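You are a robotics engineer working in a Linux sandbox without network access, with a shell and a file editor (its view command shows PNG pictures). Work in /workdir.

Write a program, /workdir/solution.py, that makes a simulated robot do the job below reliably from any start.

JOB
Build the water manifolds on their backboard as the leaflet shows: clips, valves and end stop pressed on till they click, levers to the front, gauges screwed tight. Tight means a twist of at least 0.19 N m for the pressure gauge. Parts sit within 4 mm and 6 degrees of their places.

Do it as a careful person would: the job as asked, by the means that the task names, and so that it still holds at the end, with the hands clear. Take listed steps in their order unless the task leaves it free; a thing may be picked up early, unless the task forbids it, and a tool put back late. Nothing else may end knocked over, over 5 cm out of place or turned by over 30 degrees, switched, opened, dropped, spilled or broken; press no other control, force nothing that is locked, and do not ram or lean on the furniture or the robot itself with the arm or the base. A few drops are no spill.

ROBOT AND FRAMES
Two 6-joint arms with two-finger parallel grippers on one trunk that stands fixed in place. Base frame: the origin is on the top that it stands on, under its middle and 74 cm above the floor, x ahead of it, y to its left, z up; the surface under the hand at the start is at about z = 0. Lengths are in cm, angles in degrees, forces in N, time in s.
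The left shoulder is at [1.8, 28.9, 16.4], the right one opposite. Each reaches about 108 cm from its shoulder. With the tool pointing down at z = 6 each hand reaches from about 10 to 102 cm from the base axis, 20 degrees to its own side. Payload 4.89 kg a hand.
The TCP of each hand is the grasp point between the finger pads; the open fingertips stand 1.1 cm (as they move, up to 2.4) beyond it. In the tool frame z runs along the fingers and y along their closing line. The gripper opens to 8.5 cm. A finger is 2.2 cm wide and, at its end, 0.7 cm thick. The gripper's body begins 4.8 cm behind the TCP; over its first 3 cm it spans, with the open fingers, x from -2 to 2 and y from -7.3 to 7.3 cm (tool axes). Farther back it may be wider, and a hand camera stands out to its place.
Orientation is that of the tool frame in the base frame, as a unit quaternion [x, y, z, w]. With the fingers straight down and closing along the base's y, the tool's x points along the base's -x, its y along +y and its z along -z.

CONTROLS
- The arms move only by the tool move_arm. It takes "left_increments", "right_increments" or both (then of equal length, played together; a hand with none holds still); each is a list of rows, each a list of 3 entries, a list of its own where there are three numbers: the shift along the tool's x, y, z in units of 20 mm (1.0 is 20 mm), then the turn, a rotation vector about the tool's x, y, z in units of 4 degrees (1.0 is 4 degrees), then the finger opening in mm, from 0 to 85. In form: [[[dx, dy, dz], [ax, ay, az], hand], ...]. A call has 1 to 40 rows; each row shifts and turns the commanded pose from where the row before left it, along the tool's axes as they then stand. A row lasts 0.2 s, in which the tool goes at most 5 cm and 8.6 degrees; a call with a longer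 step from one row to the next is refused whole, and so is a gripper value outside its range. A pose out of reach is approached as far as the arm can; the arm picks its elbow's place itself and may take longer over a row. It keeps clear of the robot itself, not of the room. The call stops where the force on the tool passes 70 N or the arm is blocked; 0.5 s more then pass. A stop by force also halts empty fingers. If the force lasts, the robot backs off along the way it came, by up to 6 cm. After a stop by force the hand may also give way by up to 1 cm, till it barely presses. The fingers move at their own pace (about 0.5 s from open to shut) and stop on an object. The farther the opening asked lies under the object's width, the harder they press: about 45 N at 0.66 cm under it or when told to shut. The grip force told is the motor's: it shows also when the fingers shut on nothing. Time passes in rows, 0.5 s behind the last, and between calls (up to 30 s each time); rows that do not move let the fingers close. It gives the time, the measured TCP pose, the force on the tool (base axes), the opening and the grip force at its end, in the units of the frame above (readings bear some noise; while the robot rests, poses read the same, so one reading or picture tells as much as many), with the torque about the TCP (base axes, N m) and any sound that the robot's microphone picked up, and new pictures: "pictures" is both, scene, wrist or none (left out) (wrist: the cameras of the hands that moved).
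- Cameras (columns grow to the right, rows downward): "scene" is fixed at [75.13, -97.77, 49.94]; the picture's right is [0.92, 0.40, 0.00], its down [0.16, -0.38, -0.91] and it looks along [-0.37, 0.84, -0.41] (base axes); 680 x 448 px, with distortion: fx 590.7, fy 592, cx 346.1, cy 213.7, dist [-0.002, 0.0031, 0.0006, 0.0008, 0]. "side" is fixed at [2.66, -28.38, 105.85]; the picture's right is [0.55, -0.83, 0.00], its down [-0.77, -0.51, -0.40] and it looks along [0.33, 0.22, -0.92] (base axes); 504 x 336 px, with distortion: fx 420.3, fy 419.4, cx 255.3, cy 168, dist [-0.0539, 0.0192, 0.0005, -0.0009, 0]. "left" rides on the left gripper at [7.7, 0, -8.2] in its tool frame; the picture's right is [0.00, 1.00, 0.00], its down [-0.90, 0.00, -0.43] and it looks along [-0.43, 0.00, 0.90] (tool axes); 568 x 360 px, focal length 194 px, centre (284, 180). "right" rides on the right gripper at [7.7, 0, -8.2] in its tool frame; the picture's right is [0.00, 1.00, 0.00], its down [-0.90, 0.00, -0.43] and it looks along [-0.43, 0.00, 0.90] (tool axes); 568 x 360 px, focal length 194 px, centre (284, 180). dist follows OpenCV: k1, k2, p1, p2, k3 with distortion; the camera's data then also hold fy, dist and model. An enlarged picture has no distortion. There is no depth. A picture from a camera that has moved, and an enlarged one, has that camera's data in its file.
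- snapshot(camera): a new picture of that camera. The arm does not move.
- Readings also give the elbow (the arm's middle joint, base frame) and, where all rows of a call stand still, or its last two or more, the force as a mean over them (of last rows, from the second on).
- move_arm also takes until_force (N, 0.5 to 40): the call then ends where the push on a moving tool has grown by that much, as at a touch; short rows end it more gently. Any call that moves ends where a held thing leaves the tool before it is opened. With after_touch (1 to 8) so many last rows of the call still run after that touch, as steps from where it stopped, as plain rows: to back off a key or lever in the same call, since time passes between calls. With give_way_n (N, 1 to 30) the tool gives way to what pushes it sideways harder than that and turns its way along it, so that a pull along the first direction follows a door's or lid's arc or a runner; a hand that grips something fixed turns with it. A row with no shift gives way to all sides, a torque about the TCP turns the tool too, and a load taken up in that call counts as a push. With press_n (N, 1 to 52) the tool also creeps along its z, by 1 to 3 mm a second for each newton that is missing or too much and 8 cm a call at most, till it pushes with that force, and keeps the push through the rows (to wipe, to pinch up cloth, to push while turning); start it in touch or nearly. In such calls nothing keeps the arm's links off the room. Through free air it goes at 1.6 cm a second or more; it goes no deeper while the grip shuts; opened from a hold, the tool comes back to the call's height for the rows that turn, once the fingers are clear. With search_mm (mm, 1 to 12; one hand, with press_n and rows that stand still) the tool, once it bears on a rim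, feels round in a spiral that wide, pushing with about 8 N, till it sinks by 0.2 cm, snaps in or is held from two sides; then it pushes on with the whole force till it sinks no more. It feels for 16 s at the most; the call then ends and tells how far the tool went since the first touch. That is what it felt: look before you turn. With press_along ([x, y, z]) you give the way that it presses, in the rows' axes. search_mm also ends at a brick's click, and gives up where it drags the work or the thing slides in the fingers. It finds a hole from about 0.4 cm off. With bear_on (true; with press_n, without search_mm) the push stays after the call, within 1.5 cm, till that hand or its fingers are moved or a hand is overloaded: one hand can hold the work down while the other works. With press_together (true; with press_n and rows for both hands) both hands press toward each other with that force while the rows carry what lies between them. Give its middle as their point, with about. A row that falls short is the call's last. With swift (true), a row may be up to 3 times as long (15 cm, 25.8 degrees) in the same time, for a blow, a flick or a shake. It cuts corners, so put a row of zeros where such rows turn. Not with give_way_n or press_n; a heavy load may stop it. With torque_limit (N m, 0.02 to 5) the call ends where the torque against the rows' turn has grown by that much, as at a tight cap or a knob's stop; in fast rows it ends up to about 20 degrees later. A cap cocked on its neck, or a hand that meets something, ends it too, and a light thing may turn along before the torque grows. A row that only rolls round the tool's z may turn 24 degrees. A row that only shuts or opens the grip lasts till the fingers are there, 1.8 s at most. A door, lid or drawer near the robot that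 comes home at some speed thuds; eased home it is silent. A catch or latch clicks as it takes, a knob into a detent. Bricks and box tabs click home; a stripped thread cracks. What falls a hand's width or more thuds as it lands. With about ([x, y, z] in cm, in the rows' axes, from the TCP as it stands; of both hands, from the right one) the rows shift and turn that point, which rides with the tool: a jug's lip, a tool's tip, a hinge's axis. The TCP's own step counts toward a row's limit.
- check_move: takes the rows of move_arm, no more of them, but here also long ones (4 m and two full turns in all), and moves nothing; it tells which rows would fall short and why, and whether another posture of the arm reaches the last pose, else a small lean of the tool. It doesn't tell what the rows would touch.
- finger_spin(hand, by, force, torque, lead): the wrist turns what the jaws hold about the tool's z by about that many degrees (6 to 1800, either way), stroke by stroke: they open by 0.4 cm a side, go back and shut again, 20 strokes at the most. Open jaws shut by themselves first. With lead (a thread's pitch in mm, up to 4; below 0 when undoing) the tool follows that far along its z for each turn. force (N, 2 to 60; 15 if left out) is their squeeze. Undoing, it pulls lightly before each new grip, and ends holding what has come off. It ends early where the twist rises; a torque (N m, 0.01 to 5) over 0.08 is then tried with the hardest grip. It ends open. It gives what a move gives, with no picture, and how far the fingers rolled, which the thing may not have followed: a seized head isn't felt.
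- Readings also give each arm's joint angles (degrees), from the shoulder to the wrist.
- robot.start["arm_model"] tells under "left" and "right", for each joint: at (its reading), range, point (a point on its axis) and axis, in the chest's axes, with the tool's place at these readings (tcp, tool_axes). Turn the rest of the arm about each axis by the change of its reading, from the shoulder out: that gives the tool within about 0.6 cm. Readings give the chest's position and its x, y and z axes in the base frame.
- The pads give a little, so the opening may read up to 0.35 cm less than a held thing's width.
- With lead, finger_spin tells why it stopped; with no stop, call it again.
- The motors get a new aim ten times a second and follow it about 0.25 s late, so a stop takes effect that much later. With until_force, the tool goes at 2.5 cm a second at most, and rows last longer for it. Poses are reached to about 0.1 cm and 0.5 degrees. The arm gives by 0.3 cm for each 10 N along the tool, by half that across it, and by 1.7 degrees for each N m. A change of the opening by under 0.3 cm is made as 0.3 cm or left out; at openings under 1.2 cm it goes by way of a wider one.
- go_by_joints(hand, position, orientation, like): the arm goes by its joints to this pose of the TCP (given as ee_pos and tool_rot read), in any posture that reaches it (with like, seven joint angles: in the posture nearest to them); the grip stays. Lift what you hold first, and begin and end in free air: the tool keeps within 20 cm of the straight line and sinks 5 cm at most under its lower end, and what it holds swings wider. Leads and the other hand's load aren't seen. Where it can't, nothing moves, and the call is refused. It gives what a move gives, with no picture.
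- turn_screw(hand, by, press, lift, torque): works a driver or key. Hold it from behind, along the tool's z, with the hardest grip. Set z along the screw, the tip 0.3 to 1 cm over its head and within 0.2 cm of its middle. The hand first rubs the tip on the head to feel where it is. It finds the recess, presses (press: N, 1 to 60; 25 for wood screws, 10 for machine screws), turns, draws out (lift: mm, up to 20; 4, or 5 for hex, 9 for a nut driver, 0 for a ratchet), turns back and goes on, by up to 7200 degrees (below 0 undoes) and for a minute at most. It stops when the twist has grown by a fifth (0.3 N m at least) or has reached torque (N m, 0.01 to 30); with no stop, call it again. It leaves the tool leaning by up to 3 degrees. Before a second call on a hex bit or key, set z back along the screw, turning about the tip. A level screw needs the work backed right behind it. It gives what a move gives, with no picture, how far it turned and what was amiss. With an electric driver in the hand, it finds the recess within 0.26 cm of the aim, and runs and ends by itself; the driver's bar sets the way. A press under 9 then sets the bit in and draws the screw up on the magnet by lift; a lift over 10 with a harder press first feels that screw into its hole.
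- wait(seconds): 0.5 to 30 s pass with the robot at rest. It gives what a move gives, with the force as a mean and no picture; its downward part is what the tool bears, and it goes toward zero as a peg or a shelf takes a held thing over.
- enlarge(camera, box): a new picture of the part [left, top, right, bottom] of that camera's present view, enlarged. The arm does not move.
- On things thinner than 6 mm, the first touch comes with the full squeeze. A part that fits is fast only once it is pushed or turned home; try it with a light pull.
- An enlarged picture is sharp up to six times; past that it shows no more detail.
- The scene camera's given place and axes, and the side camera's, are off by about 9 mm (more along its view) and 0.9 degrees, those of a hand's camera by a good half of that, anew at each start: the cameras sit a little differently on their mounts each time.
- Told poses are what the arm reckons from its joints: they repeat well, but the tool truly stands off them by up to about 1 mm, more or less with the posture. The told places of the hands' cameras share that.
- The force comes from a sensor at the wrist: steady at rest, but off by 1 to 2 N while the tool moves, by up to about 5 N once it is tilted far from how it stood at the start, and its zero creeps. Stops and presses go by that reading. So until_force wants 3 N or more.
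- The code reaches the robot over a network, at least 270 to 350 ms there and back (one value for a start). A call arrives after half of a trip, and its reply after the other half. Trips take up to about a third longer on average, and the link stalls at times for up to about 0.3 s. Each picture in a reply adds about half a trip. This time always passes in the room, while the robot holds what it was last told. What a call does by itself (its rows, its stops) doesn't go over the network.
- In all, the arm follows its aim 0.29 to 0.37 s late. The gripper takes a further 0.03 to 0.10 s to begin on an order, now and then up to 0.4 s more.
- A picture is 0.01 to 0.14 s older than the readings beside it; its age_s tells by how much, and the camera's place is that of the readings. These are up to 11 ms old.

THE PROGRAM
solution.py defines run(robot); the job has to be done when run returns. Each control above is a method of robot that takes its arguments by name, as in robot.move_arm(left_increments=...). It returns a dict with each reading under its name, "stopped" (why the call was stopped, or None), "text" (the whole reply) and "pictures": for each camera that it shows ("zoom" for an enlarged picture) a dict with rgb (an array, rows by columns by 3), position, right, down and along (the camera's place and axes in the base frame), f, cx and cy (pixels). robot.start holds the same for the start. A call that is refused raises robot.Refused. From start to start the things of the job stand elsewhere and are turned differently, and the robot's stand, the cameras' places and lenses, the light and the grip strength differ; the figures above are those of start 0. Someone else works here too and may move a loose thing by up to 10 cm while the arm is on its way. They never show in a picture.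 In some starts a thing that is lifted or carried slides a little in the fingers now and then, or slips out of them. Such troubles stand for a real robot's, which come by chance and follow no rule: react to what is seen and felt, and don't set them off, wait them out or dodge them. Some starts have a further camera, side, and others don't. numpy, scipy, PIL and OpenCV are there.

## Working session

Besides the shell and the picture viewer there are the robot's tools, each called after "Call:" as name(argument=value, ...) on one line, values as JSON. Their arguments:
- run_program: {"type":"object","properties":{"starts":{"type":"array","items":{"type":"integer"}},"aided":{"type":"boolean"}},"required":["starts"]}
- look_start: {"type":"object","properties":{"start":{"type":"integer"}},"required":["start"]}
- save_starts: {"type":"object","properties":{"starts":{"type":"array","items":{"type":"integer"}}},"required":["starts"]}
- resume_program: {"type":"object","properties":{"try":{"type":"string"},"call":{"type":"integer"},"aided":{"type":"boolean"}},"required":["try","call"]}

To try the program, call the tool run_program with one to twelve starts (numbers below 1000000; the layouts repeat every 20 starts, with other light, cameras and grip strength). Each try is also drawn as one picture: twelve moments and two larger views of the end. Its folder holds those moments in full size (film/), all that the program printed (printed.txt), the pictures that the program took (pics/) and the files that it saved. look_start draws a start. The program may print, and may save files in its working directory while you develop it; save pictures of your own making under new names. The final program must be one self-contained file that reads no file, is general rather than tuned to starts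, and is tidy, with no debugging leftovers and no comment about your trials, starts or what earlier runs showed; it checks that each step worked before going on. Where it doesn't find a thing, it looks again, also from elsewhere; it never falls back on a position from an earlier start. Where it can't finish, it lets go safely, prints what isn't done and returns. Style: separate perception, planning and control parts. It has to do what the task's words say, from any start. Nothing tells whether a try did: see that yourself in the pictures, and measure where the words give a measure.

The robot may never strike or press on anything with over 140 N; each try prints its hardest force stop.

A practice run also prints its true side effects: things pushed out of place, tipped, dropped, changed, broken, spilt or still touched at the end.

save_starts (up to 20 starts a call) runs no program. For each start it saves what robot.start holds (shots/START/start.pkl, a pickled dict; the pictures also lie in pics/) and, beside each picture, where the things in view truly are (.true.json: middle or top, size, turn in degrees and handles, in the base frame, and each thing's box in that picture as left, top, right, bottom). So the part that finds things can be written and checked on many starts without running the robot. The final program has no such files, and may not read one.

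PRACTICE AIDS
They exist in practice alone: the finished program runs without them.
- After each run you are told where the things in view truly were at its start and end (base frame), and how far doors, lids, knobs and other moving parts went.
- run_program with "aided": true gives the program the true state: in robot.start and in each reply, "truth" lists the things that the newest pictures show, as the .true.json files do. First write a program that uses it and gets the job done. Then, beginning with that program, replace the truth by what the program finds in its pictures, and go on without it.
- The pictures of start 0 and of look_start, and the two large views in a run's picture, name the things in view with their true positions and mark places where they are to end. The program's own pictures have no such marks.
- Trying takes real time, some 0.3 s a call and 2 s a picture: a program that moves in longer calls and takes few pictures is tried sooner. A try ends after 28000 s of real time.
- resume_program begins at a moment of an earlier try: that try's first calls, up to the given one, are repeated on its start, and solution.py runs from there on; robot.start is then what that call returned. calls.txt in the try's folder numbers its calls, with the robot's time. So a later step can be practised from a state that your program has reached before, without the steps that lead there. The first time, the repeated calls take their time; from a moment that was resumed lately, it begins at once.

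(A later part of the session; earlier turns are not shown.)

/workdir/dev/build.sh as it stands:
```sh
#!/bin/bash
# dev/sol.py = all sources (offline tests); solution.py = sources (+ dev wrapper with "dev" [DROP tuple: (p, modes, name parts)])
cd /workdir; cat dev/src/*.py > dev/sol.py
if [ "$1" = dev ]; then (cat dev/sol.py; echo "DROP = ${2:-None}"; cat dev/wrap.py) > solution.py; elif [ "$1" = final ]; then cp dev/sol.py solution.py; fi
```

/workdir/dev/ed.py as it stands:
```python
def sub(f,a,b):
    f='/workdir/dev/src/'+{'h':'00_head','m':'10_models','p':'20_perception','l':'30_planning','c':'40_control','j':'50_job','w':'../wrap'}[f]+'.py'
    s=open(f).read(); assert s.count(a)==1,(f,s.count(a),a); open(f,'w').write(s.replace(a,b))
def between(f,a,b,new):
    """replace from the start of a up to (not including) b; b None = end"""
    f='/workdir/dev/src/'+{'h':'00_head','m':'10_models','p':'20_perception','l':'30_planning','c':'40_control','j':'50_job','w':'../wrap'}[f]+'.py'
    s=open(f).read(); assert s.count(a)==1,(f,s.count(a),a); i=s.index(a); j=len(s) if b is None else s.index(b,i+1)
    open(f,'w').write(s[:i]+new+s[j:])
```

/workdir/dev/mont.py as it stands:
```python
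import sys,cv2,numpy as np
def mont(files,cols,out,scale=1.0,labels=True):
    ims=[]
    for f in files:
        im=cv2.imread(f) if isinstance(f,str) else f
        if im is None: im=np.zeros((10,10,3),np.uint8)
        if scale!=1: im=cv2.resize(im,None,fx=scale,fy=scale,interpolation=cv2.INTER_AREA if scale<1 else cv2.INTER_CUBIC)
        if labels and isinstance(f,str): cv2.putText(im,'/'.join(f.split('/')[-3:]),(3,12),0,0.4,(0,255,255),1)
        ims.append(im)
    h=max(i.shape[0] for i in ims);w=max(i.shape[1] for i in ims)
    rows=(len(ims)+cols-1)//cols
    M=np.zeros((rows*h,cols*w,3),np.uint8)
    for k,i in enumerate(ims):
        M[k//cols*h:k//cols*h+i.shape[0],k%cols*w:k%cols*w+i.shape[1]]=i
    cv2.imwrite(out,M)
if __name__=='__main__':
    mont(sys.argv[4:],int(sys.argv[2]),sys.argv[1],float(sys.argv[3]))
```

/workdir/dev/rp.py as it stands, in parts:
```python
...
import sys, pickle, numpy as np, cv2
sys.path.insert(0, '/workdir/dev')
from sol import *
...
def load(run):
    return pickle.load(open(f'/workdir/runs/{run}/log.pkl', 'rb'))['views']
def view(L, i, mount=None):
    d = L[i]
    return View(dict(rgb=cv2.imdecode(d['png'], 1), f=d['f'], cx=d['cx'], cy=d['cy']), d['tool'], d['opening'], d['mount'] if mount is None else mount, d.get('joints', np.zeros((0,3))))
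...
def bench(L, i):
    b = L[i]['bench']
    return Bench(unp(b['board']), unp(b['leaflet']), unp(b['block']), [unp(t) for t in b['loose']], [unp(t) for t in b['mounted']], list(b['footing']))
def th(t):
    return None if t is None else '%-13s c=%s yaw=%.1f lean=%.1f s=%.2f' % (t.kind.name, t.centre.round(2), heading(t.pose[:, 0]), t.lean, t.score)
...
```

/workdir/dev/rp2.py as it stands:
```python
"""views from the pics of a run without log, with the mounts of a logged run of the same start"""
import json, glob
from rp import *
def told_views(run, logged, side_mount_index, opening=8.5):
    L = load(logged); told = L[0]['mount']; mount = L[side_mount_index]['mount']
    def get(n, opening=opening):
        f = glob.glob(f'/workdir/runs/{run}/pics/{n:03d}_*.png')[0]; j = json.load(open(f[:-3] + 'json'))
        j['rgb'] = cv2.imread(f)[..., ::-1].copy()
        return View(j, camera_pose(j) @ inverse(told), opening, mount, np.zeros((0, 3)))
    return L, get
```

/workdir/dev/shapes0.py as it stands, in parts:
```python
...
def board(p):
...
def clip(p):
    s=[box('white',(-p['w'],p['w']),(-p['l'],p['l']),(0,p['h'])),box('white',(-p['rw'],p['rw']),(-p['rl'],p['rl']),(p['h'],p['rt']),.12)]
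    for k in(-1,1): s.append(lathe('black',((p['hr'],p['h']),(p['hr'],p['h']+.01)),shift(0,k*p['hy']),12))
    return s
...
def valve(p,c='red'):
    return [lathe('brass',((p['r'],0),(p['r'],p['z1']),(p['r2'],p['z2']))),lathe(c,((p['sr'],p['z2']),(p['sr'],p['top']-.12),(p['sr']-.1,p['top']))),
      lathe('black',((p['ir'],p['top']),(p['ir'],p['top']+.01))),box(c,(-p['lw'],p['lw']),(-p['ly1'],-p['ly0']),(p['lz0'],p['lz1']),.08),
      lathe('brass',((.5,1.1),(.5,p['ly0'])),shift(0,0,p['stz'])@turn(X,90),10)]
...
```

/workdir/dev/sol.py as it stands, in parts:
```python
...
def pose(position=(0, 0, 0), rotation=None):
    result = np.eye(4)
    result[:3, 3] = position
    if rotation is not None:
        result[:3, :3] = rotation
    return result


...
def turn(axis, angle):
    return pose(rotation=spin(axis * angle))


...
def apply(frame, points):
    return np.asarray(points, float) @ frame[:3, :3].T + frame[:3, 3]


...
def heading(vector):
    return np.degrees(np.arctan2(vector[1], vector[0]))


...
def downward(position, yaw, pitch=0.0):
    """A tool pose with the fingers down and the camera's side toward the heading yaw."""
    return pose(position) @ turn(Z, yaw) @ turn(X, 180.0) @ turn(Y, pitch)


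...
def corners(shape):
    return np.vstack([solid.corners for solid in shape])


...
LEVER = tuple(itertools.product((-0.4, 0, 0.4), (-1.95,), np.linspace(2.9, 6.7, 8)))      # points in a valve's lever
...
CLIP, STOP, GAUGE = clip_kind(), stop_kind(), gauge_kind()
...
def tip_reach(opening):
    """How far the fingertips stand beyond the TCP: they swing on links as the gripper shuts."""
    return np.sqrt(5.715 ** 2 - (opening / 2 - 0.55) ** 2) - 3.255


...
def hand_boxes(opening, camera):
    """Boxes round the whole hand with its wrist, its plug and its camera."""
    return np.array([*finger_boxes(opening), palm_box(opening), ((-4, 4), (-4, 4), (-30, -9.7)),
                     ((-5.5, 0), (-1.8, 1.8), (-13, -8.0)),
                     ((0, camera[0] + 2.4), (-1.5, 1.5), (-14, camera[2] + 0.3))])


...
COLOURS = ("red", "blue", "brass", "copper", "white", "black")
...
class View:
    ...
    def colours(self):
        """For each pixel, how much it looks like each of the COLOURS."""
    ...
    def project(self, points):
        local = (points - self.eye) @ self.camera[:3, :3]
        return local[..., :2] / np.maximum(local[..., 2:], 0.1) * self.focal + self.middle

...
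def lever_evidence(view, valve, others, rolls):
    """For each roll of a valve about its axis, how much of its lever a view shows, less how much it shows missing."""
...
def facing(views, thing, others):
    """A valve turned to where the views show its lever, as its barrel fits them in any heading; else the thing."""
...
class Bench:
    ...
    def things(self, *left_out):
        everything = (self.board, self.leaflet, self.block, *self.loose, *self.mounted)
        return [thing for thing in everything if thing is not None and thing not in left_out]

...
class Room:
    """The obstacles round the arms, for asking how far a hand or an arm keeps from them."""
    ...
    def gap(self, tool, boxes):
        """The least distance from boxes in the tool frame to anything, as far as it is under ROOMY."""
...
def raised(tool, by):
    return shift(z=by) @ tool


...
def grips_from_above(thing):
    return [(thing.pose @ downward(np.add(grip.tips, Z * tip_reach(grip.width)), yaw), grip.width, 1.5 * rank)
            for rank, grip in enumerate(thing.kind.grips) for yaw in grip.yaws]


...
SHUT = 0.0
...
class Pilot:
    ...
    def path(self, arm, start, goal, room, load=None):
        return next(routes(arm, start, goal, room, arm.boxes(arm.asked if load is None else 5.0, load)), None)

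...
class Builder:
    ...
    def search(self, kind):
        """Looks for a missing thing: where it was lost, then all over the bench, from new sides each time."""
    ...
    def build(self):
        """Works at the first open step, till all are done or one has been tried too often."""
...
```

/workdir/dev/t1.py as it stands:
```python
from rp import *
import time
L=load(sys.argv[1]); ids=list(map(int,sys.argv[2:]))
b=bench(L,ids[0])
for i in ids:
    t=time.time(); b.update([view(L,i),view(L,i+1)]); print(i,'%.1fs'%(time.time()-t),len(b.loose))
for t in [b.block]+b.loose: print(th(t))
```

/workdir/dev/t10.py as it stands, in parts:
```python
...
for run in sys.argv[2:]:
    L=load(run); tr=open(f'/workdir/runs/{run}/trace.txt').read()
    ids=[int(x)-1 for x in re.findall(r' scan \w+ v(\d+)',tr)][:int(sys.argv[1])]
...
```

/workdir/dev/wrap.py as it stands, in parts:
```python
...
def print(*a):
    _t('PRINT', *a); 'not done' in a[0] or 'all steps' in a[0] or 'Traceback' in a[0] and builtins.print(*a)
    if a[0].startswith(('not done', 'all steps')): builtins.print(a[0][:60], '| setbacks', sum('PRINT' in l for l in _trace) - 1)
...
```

```bash
cd /workdir && cat > /tmp/t2.py <<'E'
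import sys,re; sys.path.insert(0,'/workdir/dev')
from rp import *
ims=[]
for run,n in (('038_start201',92),('038_start204',88),('042_start225',81),('041_start217',93)):
    L=load(run); lines=open(f'runs/{run}/trace.txt').read().split('\n')
    k=[i for i,l in enumerate(lines) if re.search(r'scan \w+ v%d '%n,l)][0]
    c=np.array(re.search(r'c=\[([^\]]*)\]',lines[k+1])[1].split(),float); b=bench(L,n+1)
    t=[t for t in b.loose if np.linalg.norm(t.centre-c)<.3][0]; vs=[view(L,n-1),view(L,n)]
    rolls=np.arange(-60,61,10)
    print(run,th(t),np.mean([lever_evidence(v,t,b.things(t),rolls) for v in vs],0), th(facing(vs,t,b.things(t))))
    for v in vs:
        p=v.project(t.centre).astype(int); x,y=np.clip(p-60,0,(568-120,360-120))
        a=v.rgb[y:y+120,x:x+120,::-1]; m=(v.colours[y:y+120,x:x+120,COLOURS.index(t.kind.anchor[1][0])]*255).astype(np.uint8)
        ims+=[cv2.resize(a,None,fx=2.6,fy=2.6,interpolation=cv2.INTER_CUBIC),cv2.resize(cv2.cvtColor(m,cv2.COLOR_GRAY2BGR),None,fx=2.6,fy=2.6)]
mont(ims,4,'/tmp/m.png')
E
python3 /tmp/t2.py
```

```text
038_start201 blue valve    c=[7.58 7.28 6.  ] yaw=-42.6 lean=0.0 s=0.81 [-0.05 -0.09 -0.21 -0.28 -0.33 -0.26 -0.    0.24  0.42  0.31  0.08 -0.1  -0.29] blue valve    c=[7.75 7.18 6.  ] yaw=-16.7 lean=0.0 s=0.71
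038_start204 blue valve    c=[20.27 19.43  6.  ] yaw=-50.8 lean=0.0 s=0.67 [-0.5  -0.5  -0.5  -0.5  -0.37 -0.28 -0.11 -0.04  0.   -0.05 -0.16 -0.27 -0.4 ] blue valve    c=[20.27 19.43  6.  ] yaw=-50.8 lean=0.0 s=0.67
042_start225 blue valve    c=[19.62 19.77  6.01] yaw=-74.3 lean=0.0 s=0.73 [-0.5  -0.5  -0.5  -0.5  -0.4  -0.27 -0.17 -0.28 -0.32 -0.35 -0.4  -0.35 -0.35] blue valve    c=[19.62 19.77  6.01] yaw=-74.3 lean=0.0 s=0.73
041_start217 blue valve    c=[50.88 41.6   2.95] yaw=113.7 lean=90.1 s=0.78 [ 0.    0.    0.   -0.15 -0.16  0.12  0.21  0.35  0.49  0.33  0.14 -0.01 -0.26] blue valve    c=[50.86 41.61  3.1 ] yaw=110.8 lean=90.1 s=0.77
```

View /tmp/m.png

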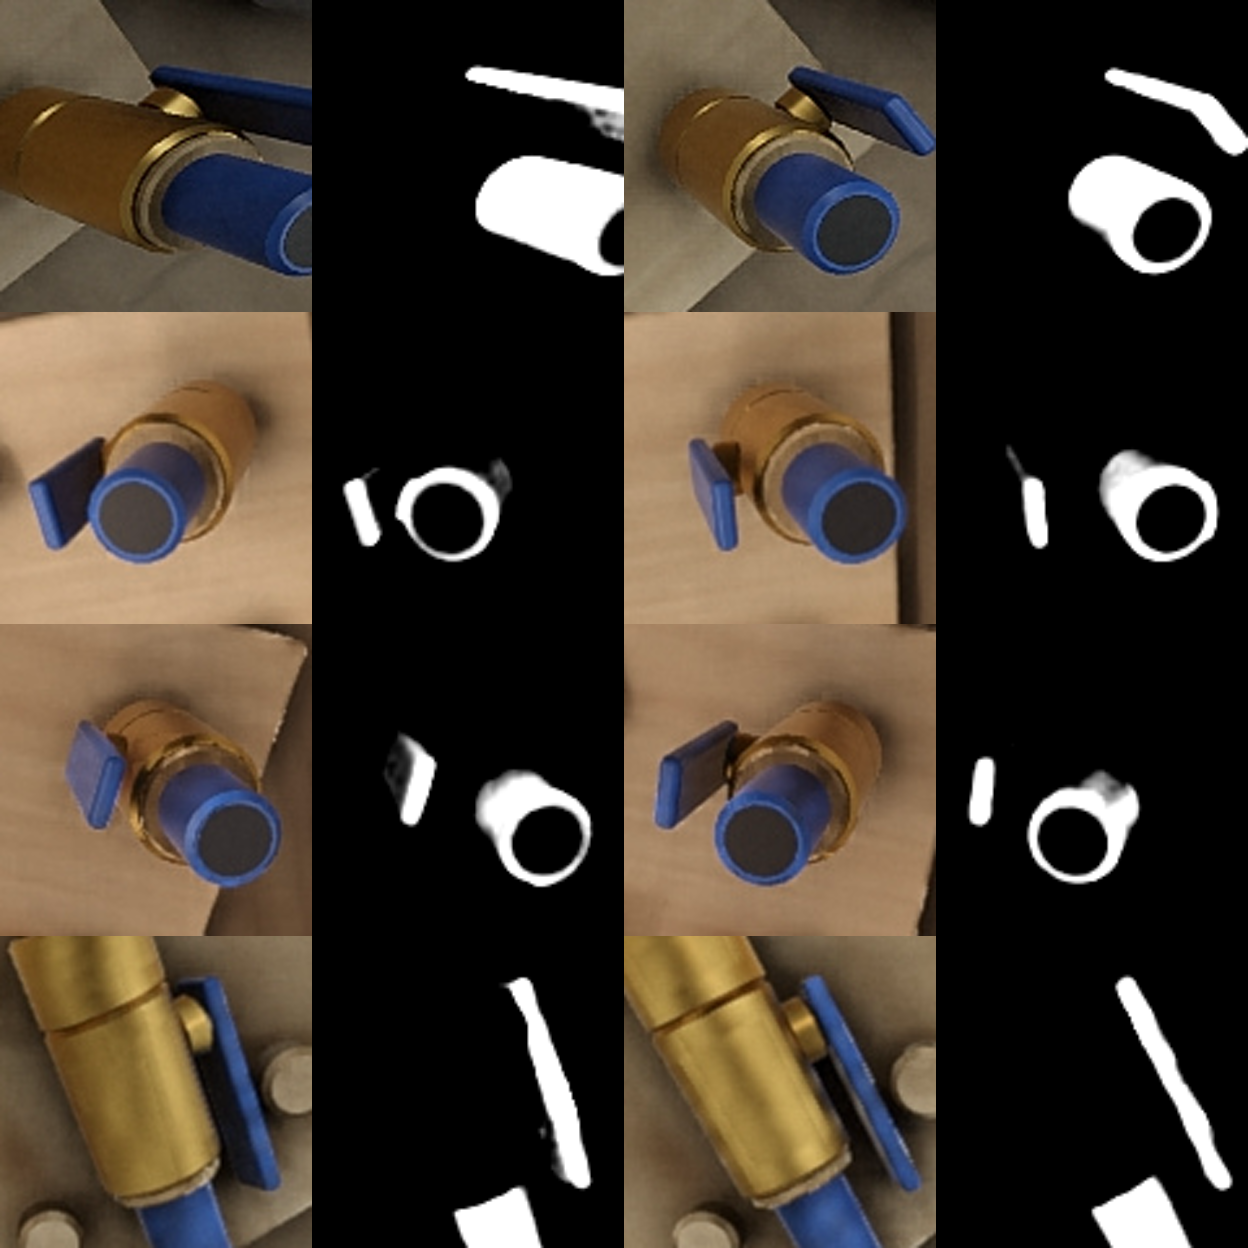

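```bash
cd /workdir && python3 - <<'E'
import sys; sys.path.insert(0,'dev')
from ed import *
between('m','LEVER = ','OPEN_X','''LEVER = tuple(itertools.product(np.linspace(-0.5, 0.5, 5), (-1.95,), np.linspace(2.7, 6.95, 5)))     # points in it
''')
between('p','def lever_evidence','''    barrel, colours''','''def lever_evidence(view, valve, others, rolls):
    """For each roll of a valve about its axis, how far a view bears out the top edge of its lever (-0.5 to 0.5)."""
    levers = [apply(valve.pose @ turn(Z, roll), LEVER) for roll in rolls]
    points = np.vstack([lever[np.argsort(lever[:, 2])[-5:]] for lever in levers])
''')
E
dev/build.sh dev "'roll'"; python3 /tmp/t2.py;  OMP_NUM_THREADS=1 python3 /tmp/t1.py
```

```text
038_start201 blue valve    c=[7.58 7.28 6.  ] yaw=-42.6 lean=0.0 s=0.81 [-0.25 -0.3  -0.3  -0.25 -0.1   0.3   0.5   0.5   0.5   0.5   0.38  0.13 -0.1 ] blue valve    c=[7.58 7.28 6.  ] yaw=-42.6 lean=0.0 s=0.81
038_start204 blue valve    c=[20.27 19.43  6.  ] yaw=-50.8 lean=0.0 s=0.67 [-0.5  -0.5  -0.5  -0.3  -0.1   0.3   0.5   0.12 -0.1  -0.31 -0.5  -0.5  -0.5 ] blue valve    c=[20.27 19.43  6.  ] yaw=-50.8 lean=0.0 s=0.67
042_start225 blue valve    c=[19.62 19.77  6.01] yaw=-74.3 lean=0.0 s=0.73 [-0.5  -0.5  -0.5  -0.3  -0.09  0.3   0.5   0.2  -0.1  -0.3  -0.5  -0.5  -0.5 ] blue valve    c=[19.62 19.77  6.01] yaw=-74.3 lean=0.0 s=0.73
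041_start217 blue valve    c=[50.88 41.6   2.95] yaw=113.7 lean=90.1 s=0.78 [ 0.    0.    0.   -0.09  0.07  0.5   0.5   0.42  0.3  -0.1  -0.1  -0.36 -0.5 ] blue valve    c=[50.88 41.6   2.95] yaw=113.7 lean=90.1 s=0.78
101 ['blue valve    c=[25.   38.46  6.  ] yaw=-61.3 lean=0.0 s=0.77']
89 ['blue valve    c=[25.   38.46  6.  ] yaw=-61.3 lean=0.0 s=0.77']
180 ['blue valve    c=[25.   38.46  6.  ] yaw=-61.4 lean=0.0 s=0.77']
0 ['blue valve    c=[25.   38.46  6.  ] yaw=-61.3 lean=0.0 s=0.77']
(507, 511) 19 blue valve    c=[34.87  8.86 10.76] yaw=-86.6 lean=0.0 s=0.52 -> blue valve    c=[35.71  8.67 10.76] yaw=61.4 lean=0.0 s=0.70
(507, 511) 41 blue valve    c=[34.76  8.74 10.79] yaw=-93.2 lean=0.0 s=0.02 -> blue valve    c=[35.66  8.02 10.79] yaw=60.8 lean=0.0 s=0.62
(645, 649) 19 blue valve    c=[34.87  8.75 10.75] yaw=-89.9 lean=0.0 s=0.62 -> blue valve    c=[35.72  8.53 10.75] yaw=59.9 lean=0.0 s=0.74
(645, 649) 41 blue valve    c=[34.66  8.72 10.91] yaw=-88.6 lean=0.0 s=0.04 -> blue valve    c=[34.66  8.72 10.91] yaw=-88.6 lean=0.0 s=0.04
scan 1 198 kept 198 recovered<6 [1. 1. 1. 1. 1.] left>20 [0 0 0 0 0] p98 0.3157956264763051
scan 0 54 kept 54 recovered<6 [0.48 0.2  0.2  0.15 0.17] left>20 [15 12 14 21 16] p98 30.079506370148493
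seat 1 216 kept 216 recovered<6 [1. 1. 1. 1. 1.] left>20 [0 0 0 0 0] p98 0.2549467691599906
REVI 1 282 kept 282 recovered<6 [1. 1. 1. 1. 1.] left>20 [0 0 0 0 0] p98 1.089143940850631
[]
```

Call:
run_program(starts=[238,231,222], aided=true)

```text
start 238: the program ran to its end; ended at 1366 s after 628 calls; force stops 0; side effects: none; picture: runs/045_start238/film.png
truly, at the start (base frame, cm): hot manifold middle [24.4, -14.6, 2.8], turned -53.0 degrees; cold manifold middle [26.0, -30.3, 2.8], turned -44.0 degrees; saddle clip middle [54.7, -30.0, 1.1], turned -48.0 degrees; saddle clip middle [55.9, -36.2, 1.1], turned -54.0 degrees; ball valve middle [5.8, 8.4, 6.0], turned -34.0 degrees; ball valve middle [14.1, 9.9, 6.0], turned -34.0 degrees; ball valve middle [12.5, 18.3, 6.0], turned -34.0 degrees; ball valve middle [10.7, 5.0, 6.0], turned -34.0 degrees; ball valve middle [17.5, 14.9, 6.0], turned -34.0 degrees; end stop middle [9.4, 13.7, 3.3], turned -34.0 degrees; pressure gauge middle [62.0, -42.2, 2.1], turned -34.0 degrees; pressure gauge middle [72.8, -34.1, 2.1], turned -83.0 degrees; manifold leaflet middle [61.6, -5.0, 13.3], turned -53.0 degrees
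truly, at the end (base frame, cm): hot manifold middle [40.8, -7.2, 5.7], turned -45.0 degrees; cold manifold middle [34.8, -13.3, 5.7], turned -45.0 degrees; saddle clip middle [48.1, -20.5, 7.1], turned -45.0 degrees; saddle clip middle [29.0, -1.4, 7.1], turned -45.0 degrees; ball valve middle [36.0, -15.1, 10.7], turned -45.0 degrees; ball valve middle [28.9, -8.1, 10.7], turned -45.0 degrees; ball valve middle [32.5, -11.6, 10.7], turned -46.0 degrees; ball valve middle [38.5, -5.6, 10.7], turned -45.0 degrees; ball valve middle [35.0, -2.0, 10.7], turned -45.0 degrees; end stop middle [42.3, -8.8, 8.0], turned 4.0 degrees; pressure gauge middle [47.5, -13.9, 8.6], turned 15.0 degrees; pressure gauge middle [41.5, -20.0, 8.6], turned -69.0 degrees; manifold leaflet middle [61.6, -5.0, 13.3], turned -53.0 degrees; valve block middle [11.9, 12.0, 1.4], turned -34.0 degrees
all steps done and checked | setbacks 3
cpu 124s views 119

start 231: the program ran to its end; ended at 1637 s after 854 calls; force stops 0; side effects: none; picture: runs/045_start231/film.png
truly, at the start (base frame, cm): hot manifold middle [25.7, 2.5, 2.8], turned -95.0 degrees; cold manifold middle [15.0, 7.4, 2.8], turned -86.0 degrees; saddle clip middle [44.3, -18.7, 1.1], turned -92.0 degrees; saddle clip middle [45.8, -25.2, 1.1], turned -81.0 degrees; ball valve middle [25.0, 38.5, 6.0], turned -61.0 degrees; ball valve middle [33.1, 36.1, 6.0], turned -61.0 degrees; ball valve middle [35.5, 44.3, 6.0], turned -61.0 degrees; ball valve middle [27.8, 33.2, 6.0], turned -61.0 degrees; ball valve middle [38.4, 39.0, 6.0], turned -61.0 degrees; end stop middle [30.6, 41.6, 3.3], turned -61.0 degrees; pressure gauge middle [24.1, -37.4, 2.1], turned -57.0 degrees; pressure gauge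 middle [49.0, -33.8, 2.1], turned -115.0 degrees; manifold leaflet middle [62.2, 9.3, 13.3], turned -92.0 degrees; valve block middle [32.0, 38.9, 1.4], turned -61.0 degrees
truly, at the end (base frame, cm): hot manifold middle [43.8, 6.0, 5.7], turned -90.0 degrees; cold manifold middle [35.3, 6.2, 5.7], turned -90.0 degrees; saddle clip middle [39.5, 18.5, 7.1], turned -90.0 degrees; saddle clip middle [39.5, -8.5, 7.1], turned -90.0 degrees; ball valve middle [34.8, 8.9, 10.7], turned -90.0 degrees; ball valve middle [34.8, 14.0, 10.7], turned -91.0 degrees; ball valve middle [34.8, 4.0, 10.7], turned -90.0 degrees; ball valve middle [43.3, 13.8, 10.7], turned -91.0 degrees; ball valve middle [43.3, 8.8, 10.7], turned -90.0 degrees; end stop middle [43.8, 3.8, 8.0], turned 158.0 degrees; pressure gauge middle [35.2, -3.3, 8.6], turned -8.0 degrees; pressure gauge middle [43.8, -3.5, 8.6], turned -55.0 degrees; manifold leaflet middle [62.2, 9.3, 13.3], turned -92.0 degrees; valve block middle [32.0, 39.0, 1.4], turned -61.0 degrees
all steps done and checked | setbacks 2
cpu 95s views 154

start 222: the program ran to its end; ended at 2098 s after 991 calls; force stops 0; side effects: none; picture: runs/045_start222/film.png
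truly, at the start (base frame, cm): hot manifold middle [28.7, 19.8, 2.8], turned -133.0 degrees; cold manifold middle [20.6, 26.5, 2.8], turned -146.0 degrees; saddle clip middle [20.4, -8.8, 1.1], turned -126.0 degrees; saddle clip middle [26.4, -7.0, 1.1], turned -138.0 degrees; ball valve middle [55.7, 46.7, 6.0], turned -164.0 degrees; ball valve middle [51.6, 39.2, 6.0], turned -164.0 degrees; ball valve middle [59.1, 35.1, 6.0], turned -164.0 degrees; ball valve middle [47.5, 44.7, 2.9], turned 173.0 degrees; ball valve middle [53.3, 33.5, 6.0], turned -164.0 degrees; end stop middle [57.5, 40.5, 3.3], turned -164.0 degrees; pressure gauge middle [-0.8, -10.9, 2.1], turned -168.0 degrees; pressure gauge middle [6.2, -14.9, 2.1], turned -135.0 degrees; manifold leaflet middle [56.6, 2.2, 13.3], turned -134.0 degrees; valve block middle [54.6, 39.6, 1.4], turned -164.0 degrees
truly, at the end (base frame, cm): hot manifold middle [42.4, 8.8, 5.7], turned -135.0 degrees; cold manifold middle [36.4, 14.8, 5.7], turned -135.0 degrees; saddle clip middle [29.0, 1.4, 7.1], turned 45.0 degrees; saddle clip middle [48.1, 20.5, 7.1], turned -135.0 degrees; ball valve middle [34.5, 13.6, 10.7], turned -135.0 degrees; ball valve middle [41.6, 20.6, 10.7], turned -135.0 degrees; ball valve middle [38.1, 17.1, 10.7], turned -135.0 degrees; ball valve middle [44.1, 11.1, 10.7], turned -134.0 degrees; ball valve middle [47.6, 14.6, 10.7], turned -135.0 degrees; end stop middle [40.9, 7.2, 8.0], turned -126.0 degrees; pressure gauge middle [29.7, 8.1, 8.6], turned 59.0 degrees; pressure gauge middle [35.7, 2.1, 8.6], turned -146.0 degrees; manifold leaflet middle [56.6, 2.2, 13.3], turned -134.0 degrees; valve block middle [54.6, 39.6, 1.4], turned -164.0 degrees
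all steps done and checked | setbacks 3
cpu 275s views 176
```

```bash
cd /workdir && cp -r dev/src bak/src_045
for s in 238 231 222; do echo == $s; grep -A60 -m1 ROLLED runs/045_start$s/trace.txt | grep -E "ROLLED|PRINT|attempt|picked|put_down|pop|snap|seat|REVIEW" | cut -c1-170 | head -22; grep PRINT runs/045_start$s/trace.txt | cut -c1-150; done
```

```text
== 238
[307 544s] ROLLED -60
[318 575s] PRINT red valve on outlet 2: the fingers met something on the way to the red valve
[319 576s] == attempt red valve on outlet 2
[340 616s]  picked v68 left d [ 0.17  0.02 -0.27] s 0.74 w 1.52/1.55 open 3.0 cost 1.8 hdg 56 tilt 0 [('ball v', [10.7, 5.0, 6.0], -34.0, 0)]
[348 638s]    move_a l {'press_n': 32} p [38.82, -5.17, 15.13] F [-4.8, 5.3, 29.1] M [0.25, 0.3, -0.01] w 1.52 snap  
[360 658s]  seat v71 [0.07 0.02 0.   0.57] 0.82 [('ball v', [38.4, -5.5, 10.7], -45.0, 1)] ideal [38.42 -5.48 10.7 ]
[360 658s] == attempt end stop on outlet 3
[378 689s]  picked v75 left d [ 0.04  0.03 -0.1 ] s 0.86 w 2.50/2.50 open 3.9 cost 0.4 hdg 93 tilt 0 [('end st', [9.5, 13.7, 3.3], -35.0, 0)]
[386 711s]    move_a l {'press_n': 32} p [42.41, -8.83, 8.98] F [-0.9, 1.3, 26.1] M [-0.04, 0.01, 0.09] w 2.46 snap  
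[398 729s]  seat v78 [0.04 0.12 0.   0.  ] 0.8 [('end st', [42.3, -8.7, 8.0], 4.0, 0)] ideal [42.27 -8.7   7.99]
[398 729s] == attempt blue valve on outlet 1
[416 762s]  picked v82 left d [ 0.11  0.03 -0.1 ] s 0.86 w 1.52/1.55 open 3.0 cost 0.4 hdg -124 tilt 0 [('ball v', [14.1, 10.0, 6.0], -34.0, 0)]
[425 784s]    move_a l {'press_n': 41} p [29.32, -7.7, 14.54] F [-5.8, 5.2, 39.5] M [0.39, 0.39, -0.03] w 1.52 snap  
[436 798s]  seat v85 [0.07 0.01 0.   0.45] 0.8 [('ball v', [28.9, -8.0, 10.7], -45.0, 0)] ideal [28.93 -8.   10.7 ]
[436 798s] == attempt blue valve on outlet 2
[450 823s] ROLLED 150
[458 852s] PRINT blue valve on outlet 2: the blue valve has moved
[459 854s] == attempt blue valve on outlet 2
[477 886s]  picked v92 left d [ 0.08  0.05 -0.06] s 0.85 w 1.52/1.55 open 3.0 cost 0.5 hdg -124 tilt 0 [('ball v', [12.6, 18.3, 6.0], -34.0, 0)]
[484 906s]    move_a l {'press_n': 22} p [32.79, -11.26, 15.14] F [-3.2, 4.1, 17.3] M [0.26, 0.24, -0.01] w 1.52 snap  
[496 921s]  seat v95 [ 0.07 -0.04  0.    1.79] 0.81 [('ball v', [32.4, -11.6, 10.7], -46.0, 1)] ideal [ 32.46 -11.54  10.7 ]
[496 921s] == attempt blue valve on outlet 3
[152 281s] PRINT cold manifold: the fingers met something on the way to the cold manifold
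[318 575s] PRINT red valve on outlet 2: the fingers met something on the way to the red valve
[458 852s] PRINT blue valve on outlet 2: the blue valve has moved
[628 1365s] PRINT all steps done and checked
== 231
[317 539s] ROLLED -60
[325 554s] PRINT red valve on outlet 2: the fingers met something on the way to the red valve
[326 556s] == attempt red valve on outlet 2
[345 586s]  picked v67 left d [-0.02  0.02  0.02] s 0.82 w 1.53/1.55 open 3.0 cost 0.2 hdg -152 tilt 0 [('ball v', [38.3, 39.1, 6.0], -61.0, 0)]
[353 607s]    move_a l {'press_n': 32} p [43.92, 8.85, 15.02] F [-5.2, 4.1, 31.2] M [0.09, 0.06, -0.01] w 1.53 snap  
[365 620s]  seat v70 [0.15 0.1  0.   0.1 ] 0.76 [('ball v', [43.4, 8.9, 10.7], -90.0, 1)] ideal [43.29  8.89 10.71]
[365 620s] == attempt end stop on outlet 3
[383 651s]  picked v74 left d [ 0.06  0.04 -0.07] s 0.88 w 2.48/2.50 open 3.9 cost 0.5 hdg -112 tilt 0 [('end st', [30.5, 41.6, 3.3], -61.0, 1)]
[390 673s]    move_a l {'press_n': 22} p [43.71, 3.82, 9.92] F [-4.5, 3.6, 21.2] M [-0.02, 0.23, 0.04] w 2.48 snap  
[402 689s]  seat v77 [0.06 0.18 0.   0.  ] 0.77 [('end st', [43.8, 3.9, 8.0], 158.0, 0)] ideal [43.73  3.89  8.  ]
[402 689s] == attempt blue valve on outlet 1
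[420 716s]  picked v81 left d [0.05 0.   0.01] s 0.73 w 1.53/1.55 open 3.0 cost 0.3 hdg -151 tilt 0 [('ball v', [33.1, 36.1, 6.0], -61.0, 0)]
[429 738s]    move_a l {'press_n': 41} p [35.39, 13.91, 14.53] F [-4.1, 2.7, 37.6] M [0.25, 0.15, 0.01] w 1.53 snap  
[441 753s]  seat v84 [0.14 0.1  0.   1.03] 0.7 [('ball v', [34.9, 14.0, 10.7], -91.0, 1)] ideal [34.8  13.93 10.71]
[441 753s] == attempt blue valve on outlet 2
[453 775s] ROLLED 150
[462 794s]  picked v88 right d [ 0.17 -0.03 -0.28] s 0.35 w 1.53/1.55 open 3.0 cost 3.9 hdg 1 tilt 0 [('ball v', [24.9, 38.5, 6.0], -61.0, 0)]
[469 814s]    move_a r {'press_n': 22} p [35.34, 8.93, 15.11] F [-1.6, -1.8, 16.5] M [-0.01, 0.24, -0.01] w 1.53 snap  
[480 828s]  seat v91 [  0.1    0.15   0.   151.88] 0.73 [('ball v', [35.7, 9.2, 10.7], 119.0, 1)] ideal [34.79  8.93 10.71]
[480 828s] PRINT blue valve on outlet 2: it sits 0.1 cm aside, 0.2 cm high and 152 degrees off
[480 828s] == attempt blue valve on outlet 2
[501 867s]  picked v95 left d [-0.07  0.02  0.08] s 0.55 w 1.53/1.55 open 3.0 cost 0.3 hdg 28 tilt 0 [('ball v', [35.7, 9.2, 10.7], 118.0, 1)]
[325 554s] PRINT red valve on outlet 2: the fingers met something on the way to the red valve
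[480 828s] PRINT blue valve on outlet 2: it sits 0.1 cm aside, 0.2 cm high and 152 degrees off
[854 1636s] PRINT all steps done and checked
== 222
[328 661s] ROLLED -60
[338 702s]  picked v70 left d [ 0.12 -0.01 -0.5 ] s 0.47 w 1.56/1.57 open 2.3 cost 2.0 hdg 83 tilt 45 [('ball v', [47.5, 44.7, 2.9], 172.0, 90)]
[343 714s]  put_down red valve c=[38.55 39.24  4.2 ] yaw=-66.5 lean=0.0 s=1.00 tilt 45
[347 724s] == attempt red valve on outlet 2
[366 754s]  picked v75 left d [ 0.15 -0.04 -0.25] s 0.64 w 1.53/1.55 open 3.0 cost 0.3 hdg -96 tilt 0 [('ball v', [38.8, 39.0, 4.2], -5.0, 0)]
[373 776s]    move_a l {'press_n': 22} p [44.33, 10.82, 14.98] F [-3.7, -0.1, 18.6] M [-0.04, 0.29, 0.03] w 1.53 snap  
[385 790s]  seat v78 [ 0.05 -0.02  0.    0.73] 0.8 [('ball v', [44.0, 11.1, 10.7], -134.0, 0)] ideal [44.02 11.09 10.7 ]
[385 790s] == attempt end stop on outlet 3
[403 820s]  picked v82 left d [ 0.06 -0.01 -0.06] s 0.83 w 2.48/2.50 open 3.9 cost 0.1 hdg 156 tilt 0 [('end st', [57.5, 40.5, 3.3], -164.0, 0)]
[410 846s]    move_a l {'press_n': 20, 'search_mm': 4} p [40.8, 7.35, 9.94] F [0.8, -1.7, 0.9] M [0.07, 0.08, -0.01] w 2.48 snap stopped in row 8 (left hand): it sank and
[422 862s]  seat v85 [0.09 0.02 0.   0.  ] 0.77 [('end st', [40.8, 7.3, 8.0], -127.0, 0)] ideal [40.8   7.24  7.99]
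[422 862s] == attempt blue valve on outlet 1
[440 890s]  picked v89 left d [ 0.18 -0.02 -0.25] s 0.82 w 1.53/1.55 open 3.0 cost 0.2 hdg 106 tilt 0 [('ball v', [51.6, 39.2, 6.0], -164.0, 0)]
[448 910s]    move_a l {'press_n': 32} p [42.04, 20.33, 15.03] F [-6.2, -0.3, 30.2] M [-0.12, 0.29, 0.02] w 1.53 snap  
[460 925s]  seat v92 [0.1  0.07 0.   0.44] 0.78 [('ball v', [41.7, 20.7, 10.7], -135.0, 1)] ideal [41.59 20.66 10.7 ]
[460 925s] == attempt blue valve on outlet 2
[469 935s] ROLLED 150
[478 958s]  picked v96 left d [ 0.09  0.   -0.12] s 0.28 w 1.53/1.55 open 3.0 cost 0.1 hdg -104 tilt 0 [('ball v', [59.1, 35.1, 6.0], -164.0, 0)]
[485 977s]    move_a l {'press_n': 22} p [38.52, 16.73, 15.16] F [-1.1, 0.2, 12.2] M [0.05, 0.13, 0.02] w 1.53 snap  
[497 992s]  seat v99 [  0.12   0.02   0.   148.21] 0.78 [('ball v', [38.9, 16.7, 10.7], 76.0, 1)] ideal [38.05 17.13 10.7 ]
[497 992s] PRINT blue valve on outlet 2: it sits 0.1 cm aside, 0.0 cm high and 148 degrees off
[497 992s] == attempt blue valve on outlet 2
[497 992s] PRINT blue valve on outlet 2: it sits 0.1 cm aside, 0.0 cm high and 148 degrees off
[659 1273s] PRINT end stop on outlet 3: no hand gets over the end stop
[668 1282s] PRINT end stop on outlet 3: no hand gets over the end stop
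[991 2097s] PRINT all steps done and checked
```

```bash
cd /workdir && awk '/^\[497 /,/^\[800 /' runs/045_start222/trace.txt | cut -c1-190 | grep -v "until_force\|^.*scan " | head -70; grep -n "cold manifold" runs/045_start238/trace.txt | sed -n 2,8p | cut -c1-200;  awk '/^\[135 /,/^\[153 /' runs/045_start238/trace.txt | cut -c1-200
```

```text
[497 992s]  seat v99 [  0.12   0.02   0.   148.21] 0.78 [('ball v', [38.9, 16.7, 10.7], 76.0, 1)] ideal [38.05 17.13 10.7 ]
[497 992s] PRINT blue valve on outlet 2: it sits 0.1 cm aside, 0.0 cm high and 148 degrees off
[497 992s] == attempt blue valve on outlet 2
[500 999s]    park left [42. 42. 42.] ok
[509 1011s]  inspect blue valve c=[38.91 16.67 10.72] yaw=75.7 lean=0.0 s=0.71 [('ball v', [38.9, 16.7, 10.7], 76.0, 1)]
[518 1030s]  picked v103 right d [ 0.03  0.01 -0.08] s 0.66 w 1.53/1.55 open 3.0 cost 0.9 hdg -14 tilt 0 [('ball v', [38.9, 16.7, 10.7], 76.0, 1)]
[520 1032s]    move_a r {} p [38.51, 16.79, 19.1] F [-0.3, 0.1, -1.7] M [-0.02, -0.02, 0.0] w 1.53 pop  
[523 1042s]   slip v104 d [-0.    0.   -0.01] rot [-0.  0.  0.] s0 0.66 nominal [38.02 17.16 15.25] [('ball v', [38.1, 17.1, 15.2], -135.0, 1)]
[523 1042s]  carried; tool [38.36 16.82 15.05]
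[525 1051s]    move_a r {'press_n': 22} p [38.44, 16.87, 15.01] F [-1.5, -1.9, 12.2] M [-0.33, 0.14, 0.02] w 1.53 snap  
[537 1067s]  seat v106 [0.01 0.01 0.   0.47] 0.8 [('ball v', [38.1, 17.1, 10.7], -135.0, 0)] ideal [38.05 17.13 10.7 ]
[545 1076s]  seat v108 [ 0.03 -0.03  0.    0.07] 0.71 [('saddle', [48.1, 20.5, 7.1], -135.0, 0)] ideal [48.06 20.48  7.09]
[551 1093s]    move_a r {'press_n': 30} p [48.1, 20.56, 10.63] F [-6.7, -6.1, 30.1] M [-0.3, 0.09, 0.01] w 0.0   
[552 1096s]    move_a r {'press_n': 51} p [48.1, 20.55, 10.62] F [-11.5, -8.5, 52.3] M [-0.37, 0.2, -0.04] w 0.0   
[564 1113s]  seat v110 [0.03 0.11 0.   0.12] 0.73 [('saddle', [48.1, 20.5, 7.1], -135.0, 0)] ideal [48.06 20.48  7.09]
[572 1124s]  seat v112 [0.04 0.01 0.   0.18] 0.93 [('saddle', [29.0, 1.4, 7.1], 45.0, 0)] ideal [28.94  1.42  7.09]
[578 1141s]    move_a r {'press_n': 30} p [29.05, 1.51, 10.62] F [-6.0, -5.5, 28.6] M [-0.29, 0.09, 0.0] w 0.0   
[579 1144s]    move_a r {'press_n': 51} p [29.06, 1.51, 10.62] F [-9.5, -10.1, 52.2] M [-0.45, 0.29, 0.0] w 0.0   
[590 1159s]  seat v114 [0.03 0.07 0.   0.23] 0.9 [('saddle', [29.0, 1.4, 7.1], 45.0, 0)] ideal [28.94  1.42  7.09]
[597 1168s]  seat v116 [0.06 0.11 0.   0.16] 0.81 [('ball v', [47.6, 14.7, 10.7], -135.0, 0)] ideal [47.56 14.62 10.7 ]
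[603 1185s]    move_a r {'press_n': 30} p [47.93, 14.37, 17.28] F [-4.7, -3.7, 29.5] M [-0.28, 0.17, -0.01] w 0.0   
[604 1187s]    move_a r {'press_n': 51} p [47.92, 14.38, 17.27] F [-6.1, -5.8, 50.7] M [-0.4, 0.21, 0.02] w 0.0   
[615 1203s]  seat v118 [0.09 0.04 0.   0.51] 0.8 [('ball v', [47.6, 14.7, 10.7], -134.0, 0)] ideal [47.56 14.62 10.7 ]
[623 1212s]  seat v120 [0.06 0.01 0.   0.42] 0.8 [('ball v', [44.1, 11.2, 10.7], -134.0, 0)] ideal [44.02 11.09 10.7 ]
[629 1229s]    move_a r {'press_n': 30} p [44.4, 10.84, 17.29] F [-3.1, -3.3, 30.1] M [-0.18, 0.07, 0.03] w 0.0   
[630 1231s]    move_a r {'press_n': 51} p [44.4, 10.84, 17.28] F [-6.1, -6.6, 51.2] M [-0.28, 0.15, 0.02] w 0.0   
[641 1247s]  seat v122 [0.1  0.07 0.   0.99] 0.8 [('ball v', [44.1, 11.2, 10.7], -134.0, 0)] ideal [44.02 11.09 10.7 ]
[644 1256s]    park right [ 32. -27.  54.] ok
[651 1265s] REVIEW v124 ['blue valve on outlet 3', 'gauge on the hot manifold', 'gauge on the cold manifold']
[659 1273s]  seat v126 [ 0.1  -0.01  0.    0.  ] 0.79 [('end st', [40.8, 7.3, 8.0], -127.0, 0)] ideal [40.8   7.24  7.99]
[659 1273s] PRINT end stop on outlet 3: no hand gets over the end stop
[668 1282s]  seat v128 [ 0.11 -0.02  0.    0.  ] 0.8 [('end st', [40.8, 7.3, 8.0], -127.0, 0)] ideal [40.8   7.24  7.99]
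[668 1282s] PRINT end stop on outlet 3: no hand gets over the end stop
[677 1292s] REVIEW v130 ['end stop on outlet 3', 'blue valve on outlet 3', 'gauge on the hot manifold', 'gauge on the cold manifold']
[685 1301s]  seat v132 [0.1  0.05 0.   0.  ] 0.79 [('end st', [40.8, 7.3, 8.0], -127.0, 0)] ideal [40.8   7.24  7.99]
[692 1317s]    move_a l {'press_n': 30} p [40.75, 7.18, 11.85] F [-6.6, 5.2, 30.8] M [0.05, 0.3, -0.1] w 0.0   
[693 1320s]    move_a l {'press_n': 51} p [40.77, 7.17, 11.84] F [-11.0, 7.8, 50.7] M [0.15, 0.44, -0.05] w 0.0   
[703 1332s]  seat v134 [0.08 0.06 0.   0.  ] 0.81 [('end st', [40.9, 7.3, 8.0], -126.0, 0)] ideal [40.8   7.24  7.99]
[711 1341s] REVIEW v136 ['blue valve on outlet 3', 'gauge on the hot manifold', 'gauge on the cold manifold']
[719 1349s]  seat v138 [0.04 0.02 0.   0.62] 0.79 [('ball v', [41.7, 20.6, 10.7], -135.0, 0)] ideal [41.59 20.66 10.7 ]
[725 1364s]    move_a l {'press_n': 30} p [41.96, 20.32, 17.27] F [-6.3, 1.8, 31.0] M [0.04, 0.36, 0.04] w 0.0   
[726 1367s]    move_a l {'press_n': 51} p [42.01, 20.31, 17.28] F [-10.1, 2.4, 51.2] M [0.1, 0.49, 0.03] w 0.0   
[737 1380s]  seat v140 [0.08 0.04 0.   0.04] 0.78 [('ball v', [41.7, 20.6, 10.7], -135.0, 0)] ideal [41.59 20.66 10.7 ]
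[745 1388s]  seat v142 [ 0.04 -0.03  0.    0.04] 0.8 [('ball v', [38.1, 17.1, 10.7], -135.0, 0)] ideal [38.05 17.13 10.7 ]
[751 1404s]    move_a l {'press_n': 30} p [38.38, 16.76, 17.27] F [-5.3, 0.3, 30.8] M [-0.01, 0.36, 0.02] w 0.0   
[752 1406s]    move_a l {'press_n': 51} p [38.42, 16.75, 17.25] F [-9.0, 1.5, 51.0] M [0.1, 0.54, 0.02] w 0.0   
[763 1420s]  seat v144 [0.04 0.08 0.   0.35] 0.81 [('ball v', [38.1, 17.1, 10.7], -135.0, 0)] ideal [38.05 17.13 10.7 ]
[771 1428s] REVIEW v146 ['blue valve on outlet 3', 'gauge on the hot manifold', 'gauge on the cold manifold']
[771 1428s] == attempt blue valve on outlet 3
[781 1442s]  inspect blue valve c=[55.61 46.63  6.  ] yaw=-163.2 lean=0.0 s=0.80 [('ball v', [55.7, 46.7, 6.0], -164.0, 0)]
[790 1458s]  picked v150 left d [ 0.12 -0.02 -0.11] s 0.79 w 1.53/1.55 open 3.0 cost 0.2 hdg 106 tilt 0 [('ball v', [55.6, 46.6, 6.0], -164.0, 0)]
[795 1470s]   slip v151 d [-0.    0.    0.02] rot [-0.  0.  0.] s0 0.79 nominal [34.46 13.71 15.25] [('ball v', [34.6, 13.6, 15.1], -135.0, 0)]
[795 1470s]  carried; tool [34.82 13.28 15.03]
[797 1479s]    move_a l {'press_n': 22} p [34.93, 13.23, 15.09] F [-1.0, -0.5, 13.2] M [-0.2, 0.29, 0.01] w 1.53 snap  
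[809 1494s]  seat v153 [0.09 0.03 0.   0.8 ] 0.79 [('ball v', [34.6, 13.6, 10.7], -135.0, 1)] ideal [34.51 13.6  10.7 ]
[809 1494s] == attempt gauge on the hot manifold
[812 1502s]    park left [42. 42. 42.] ok
[821 1514s]  inspect gauge c=[  6.24 -14.94   2.12] yaw=31.1 lean=0.0 s=0.87 [('pressu', [6.2, -14.9, 2.1], -135.0, 0)]
[830 1531s]  picked v157 right d [ 0.12  0.01 -0.21] s 0.66 w 4.39/4.40 open 5.8 cost 0.4 hdg -119 tilt 0 [('pressu', [6.2, -15.0, 2.1], -135.0, 0)]
[835 1540s]   slip v158 d [0. 0. 0.] rot [ 0. -0.  0.] s0 0.66 nominal [35.52  2.04 13.27] [('pressu', [35.6, 2.1, 13.0], -153.0, 0)]
[835 1540s]  carried; tool [35.66  2.12 11.42]
[838 1552s]    move_a r {'press_n': 5} p [35.66, 2.1, 12.1] F [0.2, -3.0, 2.7] M [-0.06, 0.01, 0.04] w 4.39   
[840 1619s]    finger r {'by': 900, 'force': 25, 'torque': 0.3, 'lead': 1.8} p [35.73, 2.08, 11.76] F [0.4, 1.2, -0.1] M [-0.17, 0.08, 0.0] w 6.49   [('fingers rolled', 900.0)]
[841 1669s]    finger r {'by': 900, 'force': 25, 'torque': 0.3, 'lead': 1.8} p [35.7, 2.12, 11.66] F [0.0, 0.8, 0.2] M [-0.13, 0.01, -0.01] w 6.53  the twist at the wrist rose to the torque 
[843 1673s]   TWIST 0.29
[854 1688s]  seat v160 [0.02 0.14 0.   0.  ] 0.79 [('pressu', [35.7, 2.1, 8.6], -146.0, 0)] ideal [35.63  2.08  8.6 ]
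[854 1688s] == attempt gauge on the cold manifold
[857 1712s]    park right [ 27. -21.  54.] ok
[858 1712s]    check: left  (row 8: the arm would meet the robot's body; short by 1.7 cm and 2.0 d
[859 1712s]    check: left  (row 8: the arm would meet the robot's body; short by 1.7 cm and 2.0 d
34:[135 252s] == attempt cold manifold
36:[144 263s]  inspect cold manifold c=[ 26.08 -30.33   2.75] yaw=-43.7 lean=0.0 s=0.67 [('cold m', [26.0, -30.3, 2.8], -44.0, 0)]
38:[152 281s] PRINT cold manifold: the fingers met something on the way to the cold manifold
39:[153 283s] == attempt cold manifold
41:[162 295s]  inspect cold manifold c=[ 26.04 -30.3    2.75] yaw=-43.7 lean=0.0 s=0.76 [('cold m', [26.0, -30.3, 2.8], -44.0, 0)]
165:[578 1173s] == attempt gauge on the cold manifold
[135 252s]  seat v30 [0.03 0.02 0.   0.1 ] 0.7 [('hot ma', [40.7, -7.1, 5.7], -45.0, 0)] ideal [40.73 -7.15  5.65]
[135 252s] == attempt cold manifold
[144 263s]  scan right v32 [ 26. -30.   3.] 47 loose 11
[144 263s]  inspect cold manifold c=[ 26.08 -30.33   2.75] yaw=-43.7 lean=0.0 s=0.67 [('cold m', [26.0, -30.3, 2.8], -44.0, 0)]
[151 279s]    move_a r {'until_force': 7} p [25.88, -30.13, 4.88] F [0.5, -0.2, 0.3] M [0.04, 0.08, 0.03] w 4.17   
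[152 281s] PRINT cold manifold: the fingers met something on the way to the cold manifold
[153 283s] == attempt cold manifold
```

```bash
cd /workdir && python3 - <<'E'
import sys; sys.path.insert(0,'dev')
from rp import *
for run in ('045_start222','045_start231'):
    L=load(run); b=bench(L,len(L)-1); mount=L[-1]['mount']
    for t in b.mounted[2:]:
        room=Room(b,t)
        if t.kind is GAUGE:
            tools,(w,*_),_=zip(*grips_from_above(t)); op=w+1.2
        else:
            top=apply(t.pose,(0,0,corners(t.kind.shape)[:,2].max()+tip_reach(SHUT))); op=SHUT
            tools=[downward(top,y) for y in heading(b.board.pose[:,0])+np.arange(0,360,90)]
        print(t.kind.name,[round(max(room.gap(raised(x,-s),hand_boxes(op,mount[:3,3])) for x in tools),2) for s in (0,0.3,1.0,1.1)])
E
```

```text
clip [1.6, 1.6, 1.6, 1.6]
clip [1.6, 1.6, 1.6, 1.6]
red valve [1.6, 1.6, 1.6, 1.6]
red valve [1.6, 1.6, 1.6, 1.6]
end stop [np.float64(1.1), np.float64(0.8), np.float64(0.1), np.float64(-0.0)]
blue valve [1.6, 1.6, 1.6, 1.6]
blue valve [1.6, 1.6, 1.6, 1.6]
blue valve [1.6, 1.6, 1.6, 1.6]
gauge [1.6, 1.6, 1.6, 1.6]
gauge [1.6, 1.6, 1.6, 1.6]
clip [1.6, 1.6, 1.6, 1.6]
clip [1.6, 1.6, 1.6, 1.6]
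red valve [1.6, 1.6, 1.6, 1.6]
red valve [1.6, 1.6, 1.6, 1.6]
end stop [np.float64(1.1), np.float64(0.8), np.float64(0.1), np.float64(-0.0)]
blue valve [1.6, 1.6, 1.6, 1.6]
blue valve [1.6, 1.6, 1.6, 1.6]
blue valve [1.6, 1.6, 1.6, 1.6]
gauge [1.6, 1.6, 1.6, 1.6]
gauge [1.6, 1.6, 1.6, 1.6]
```

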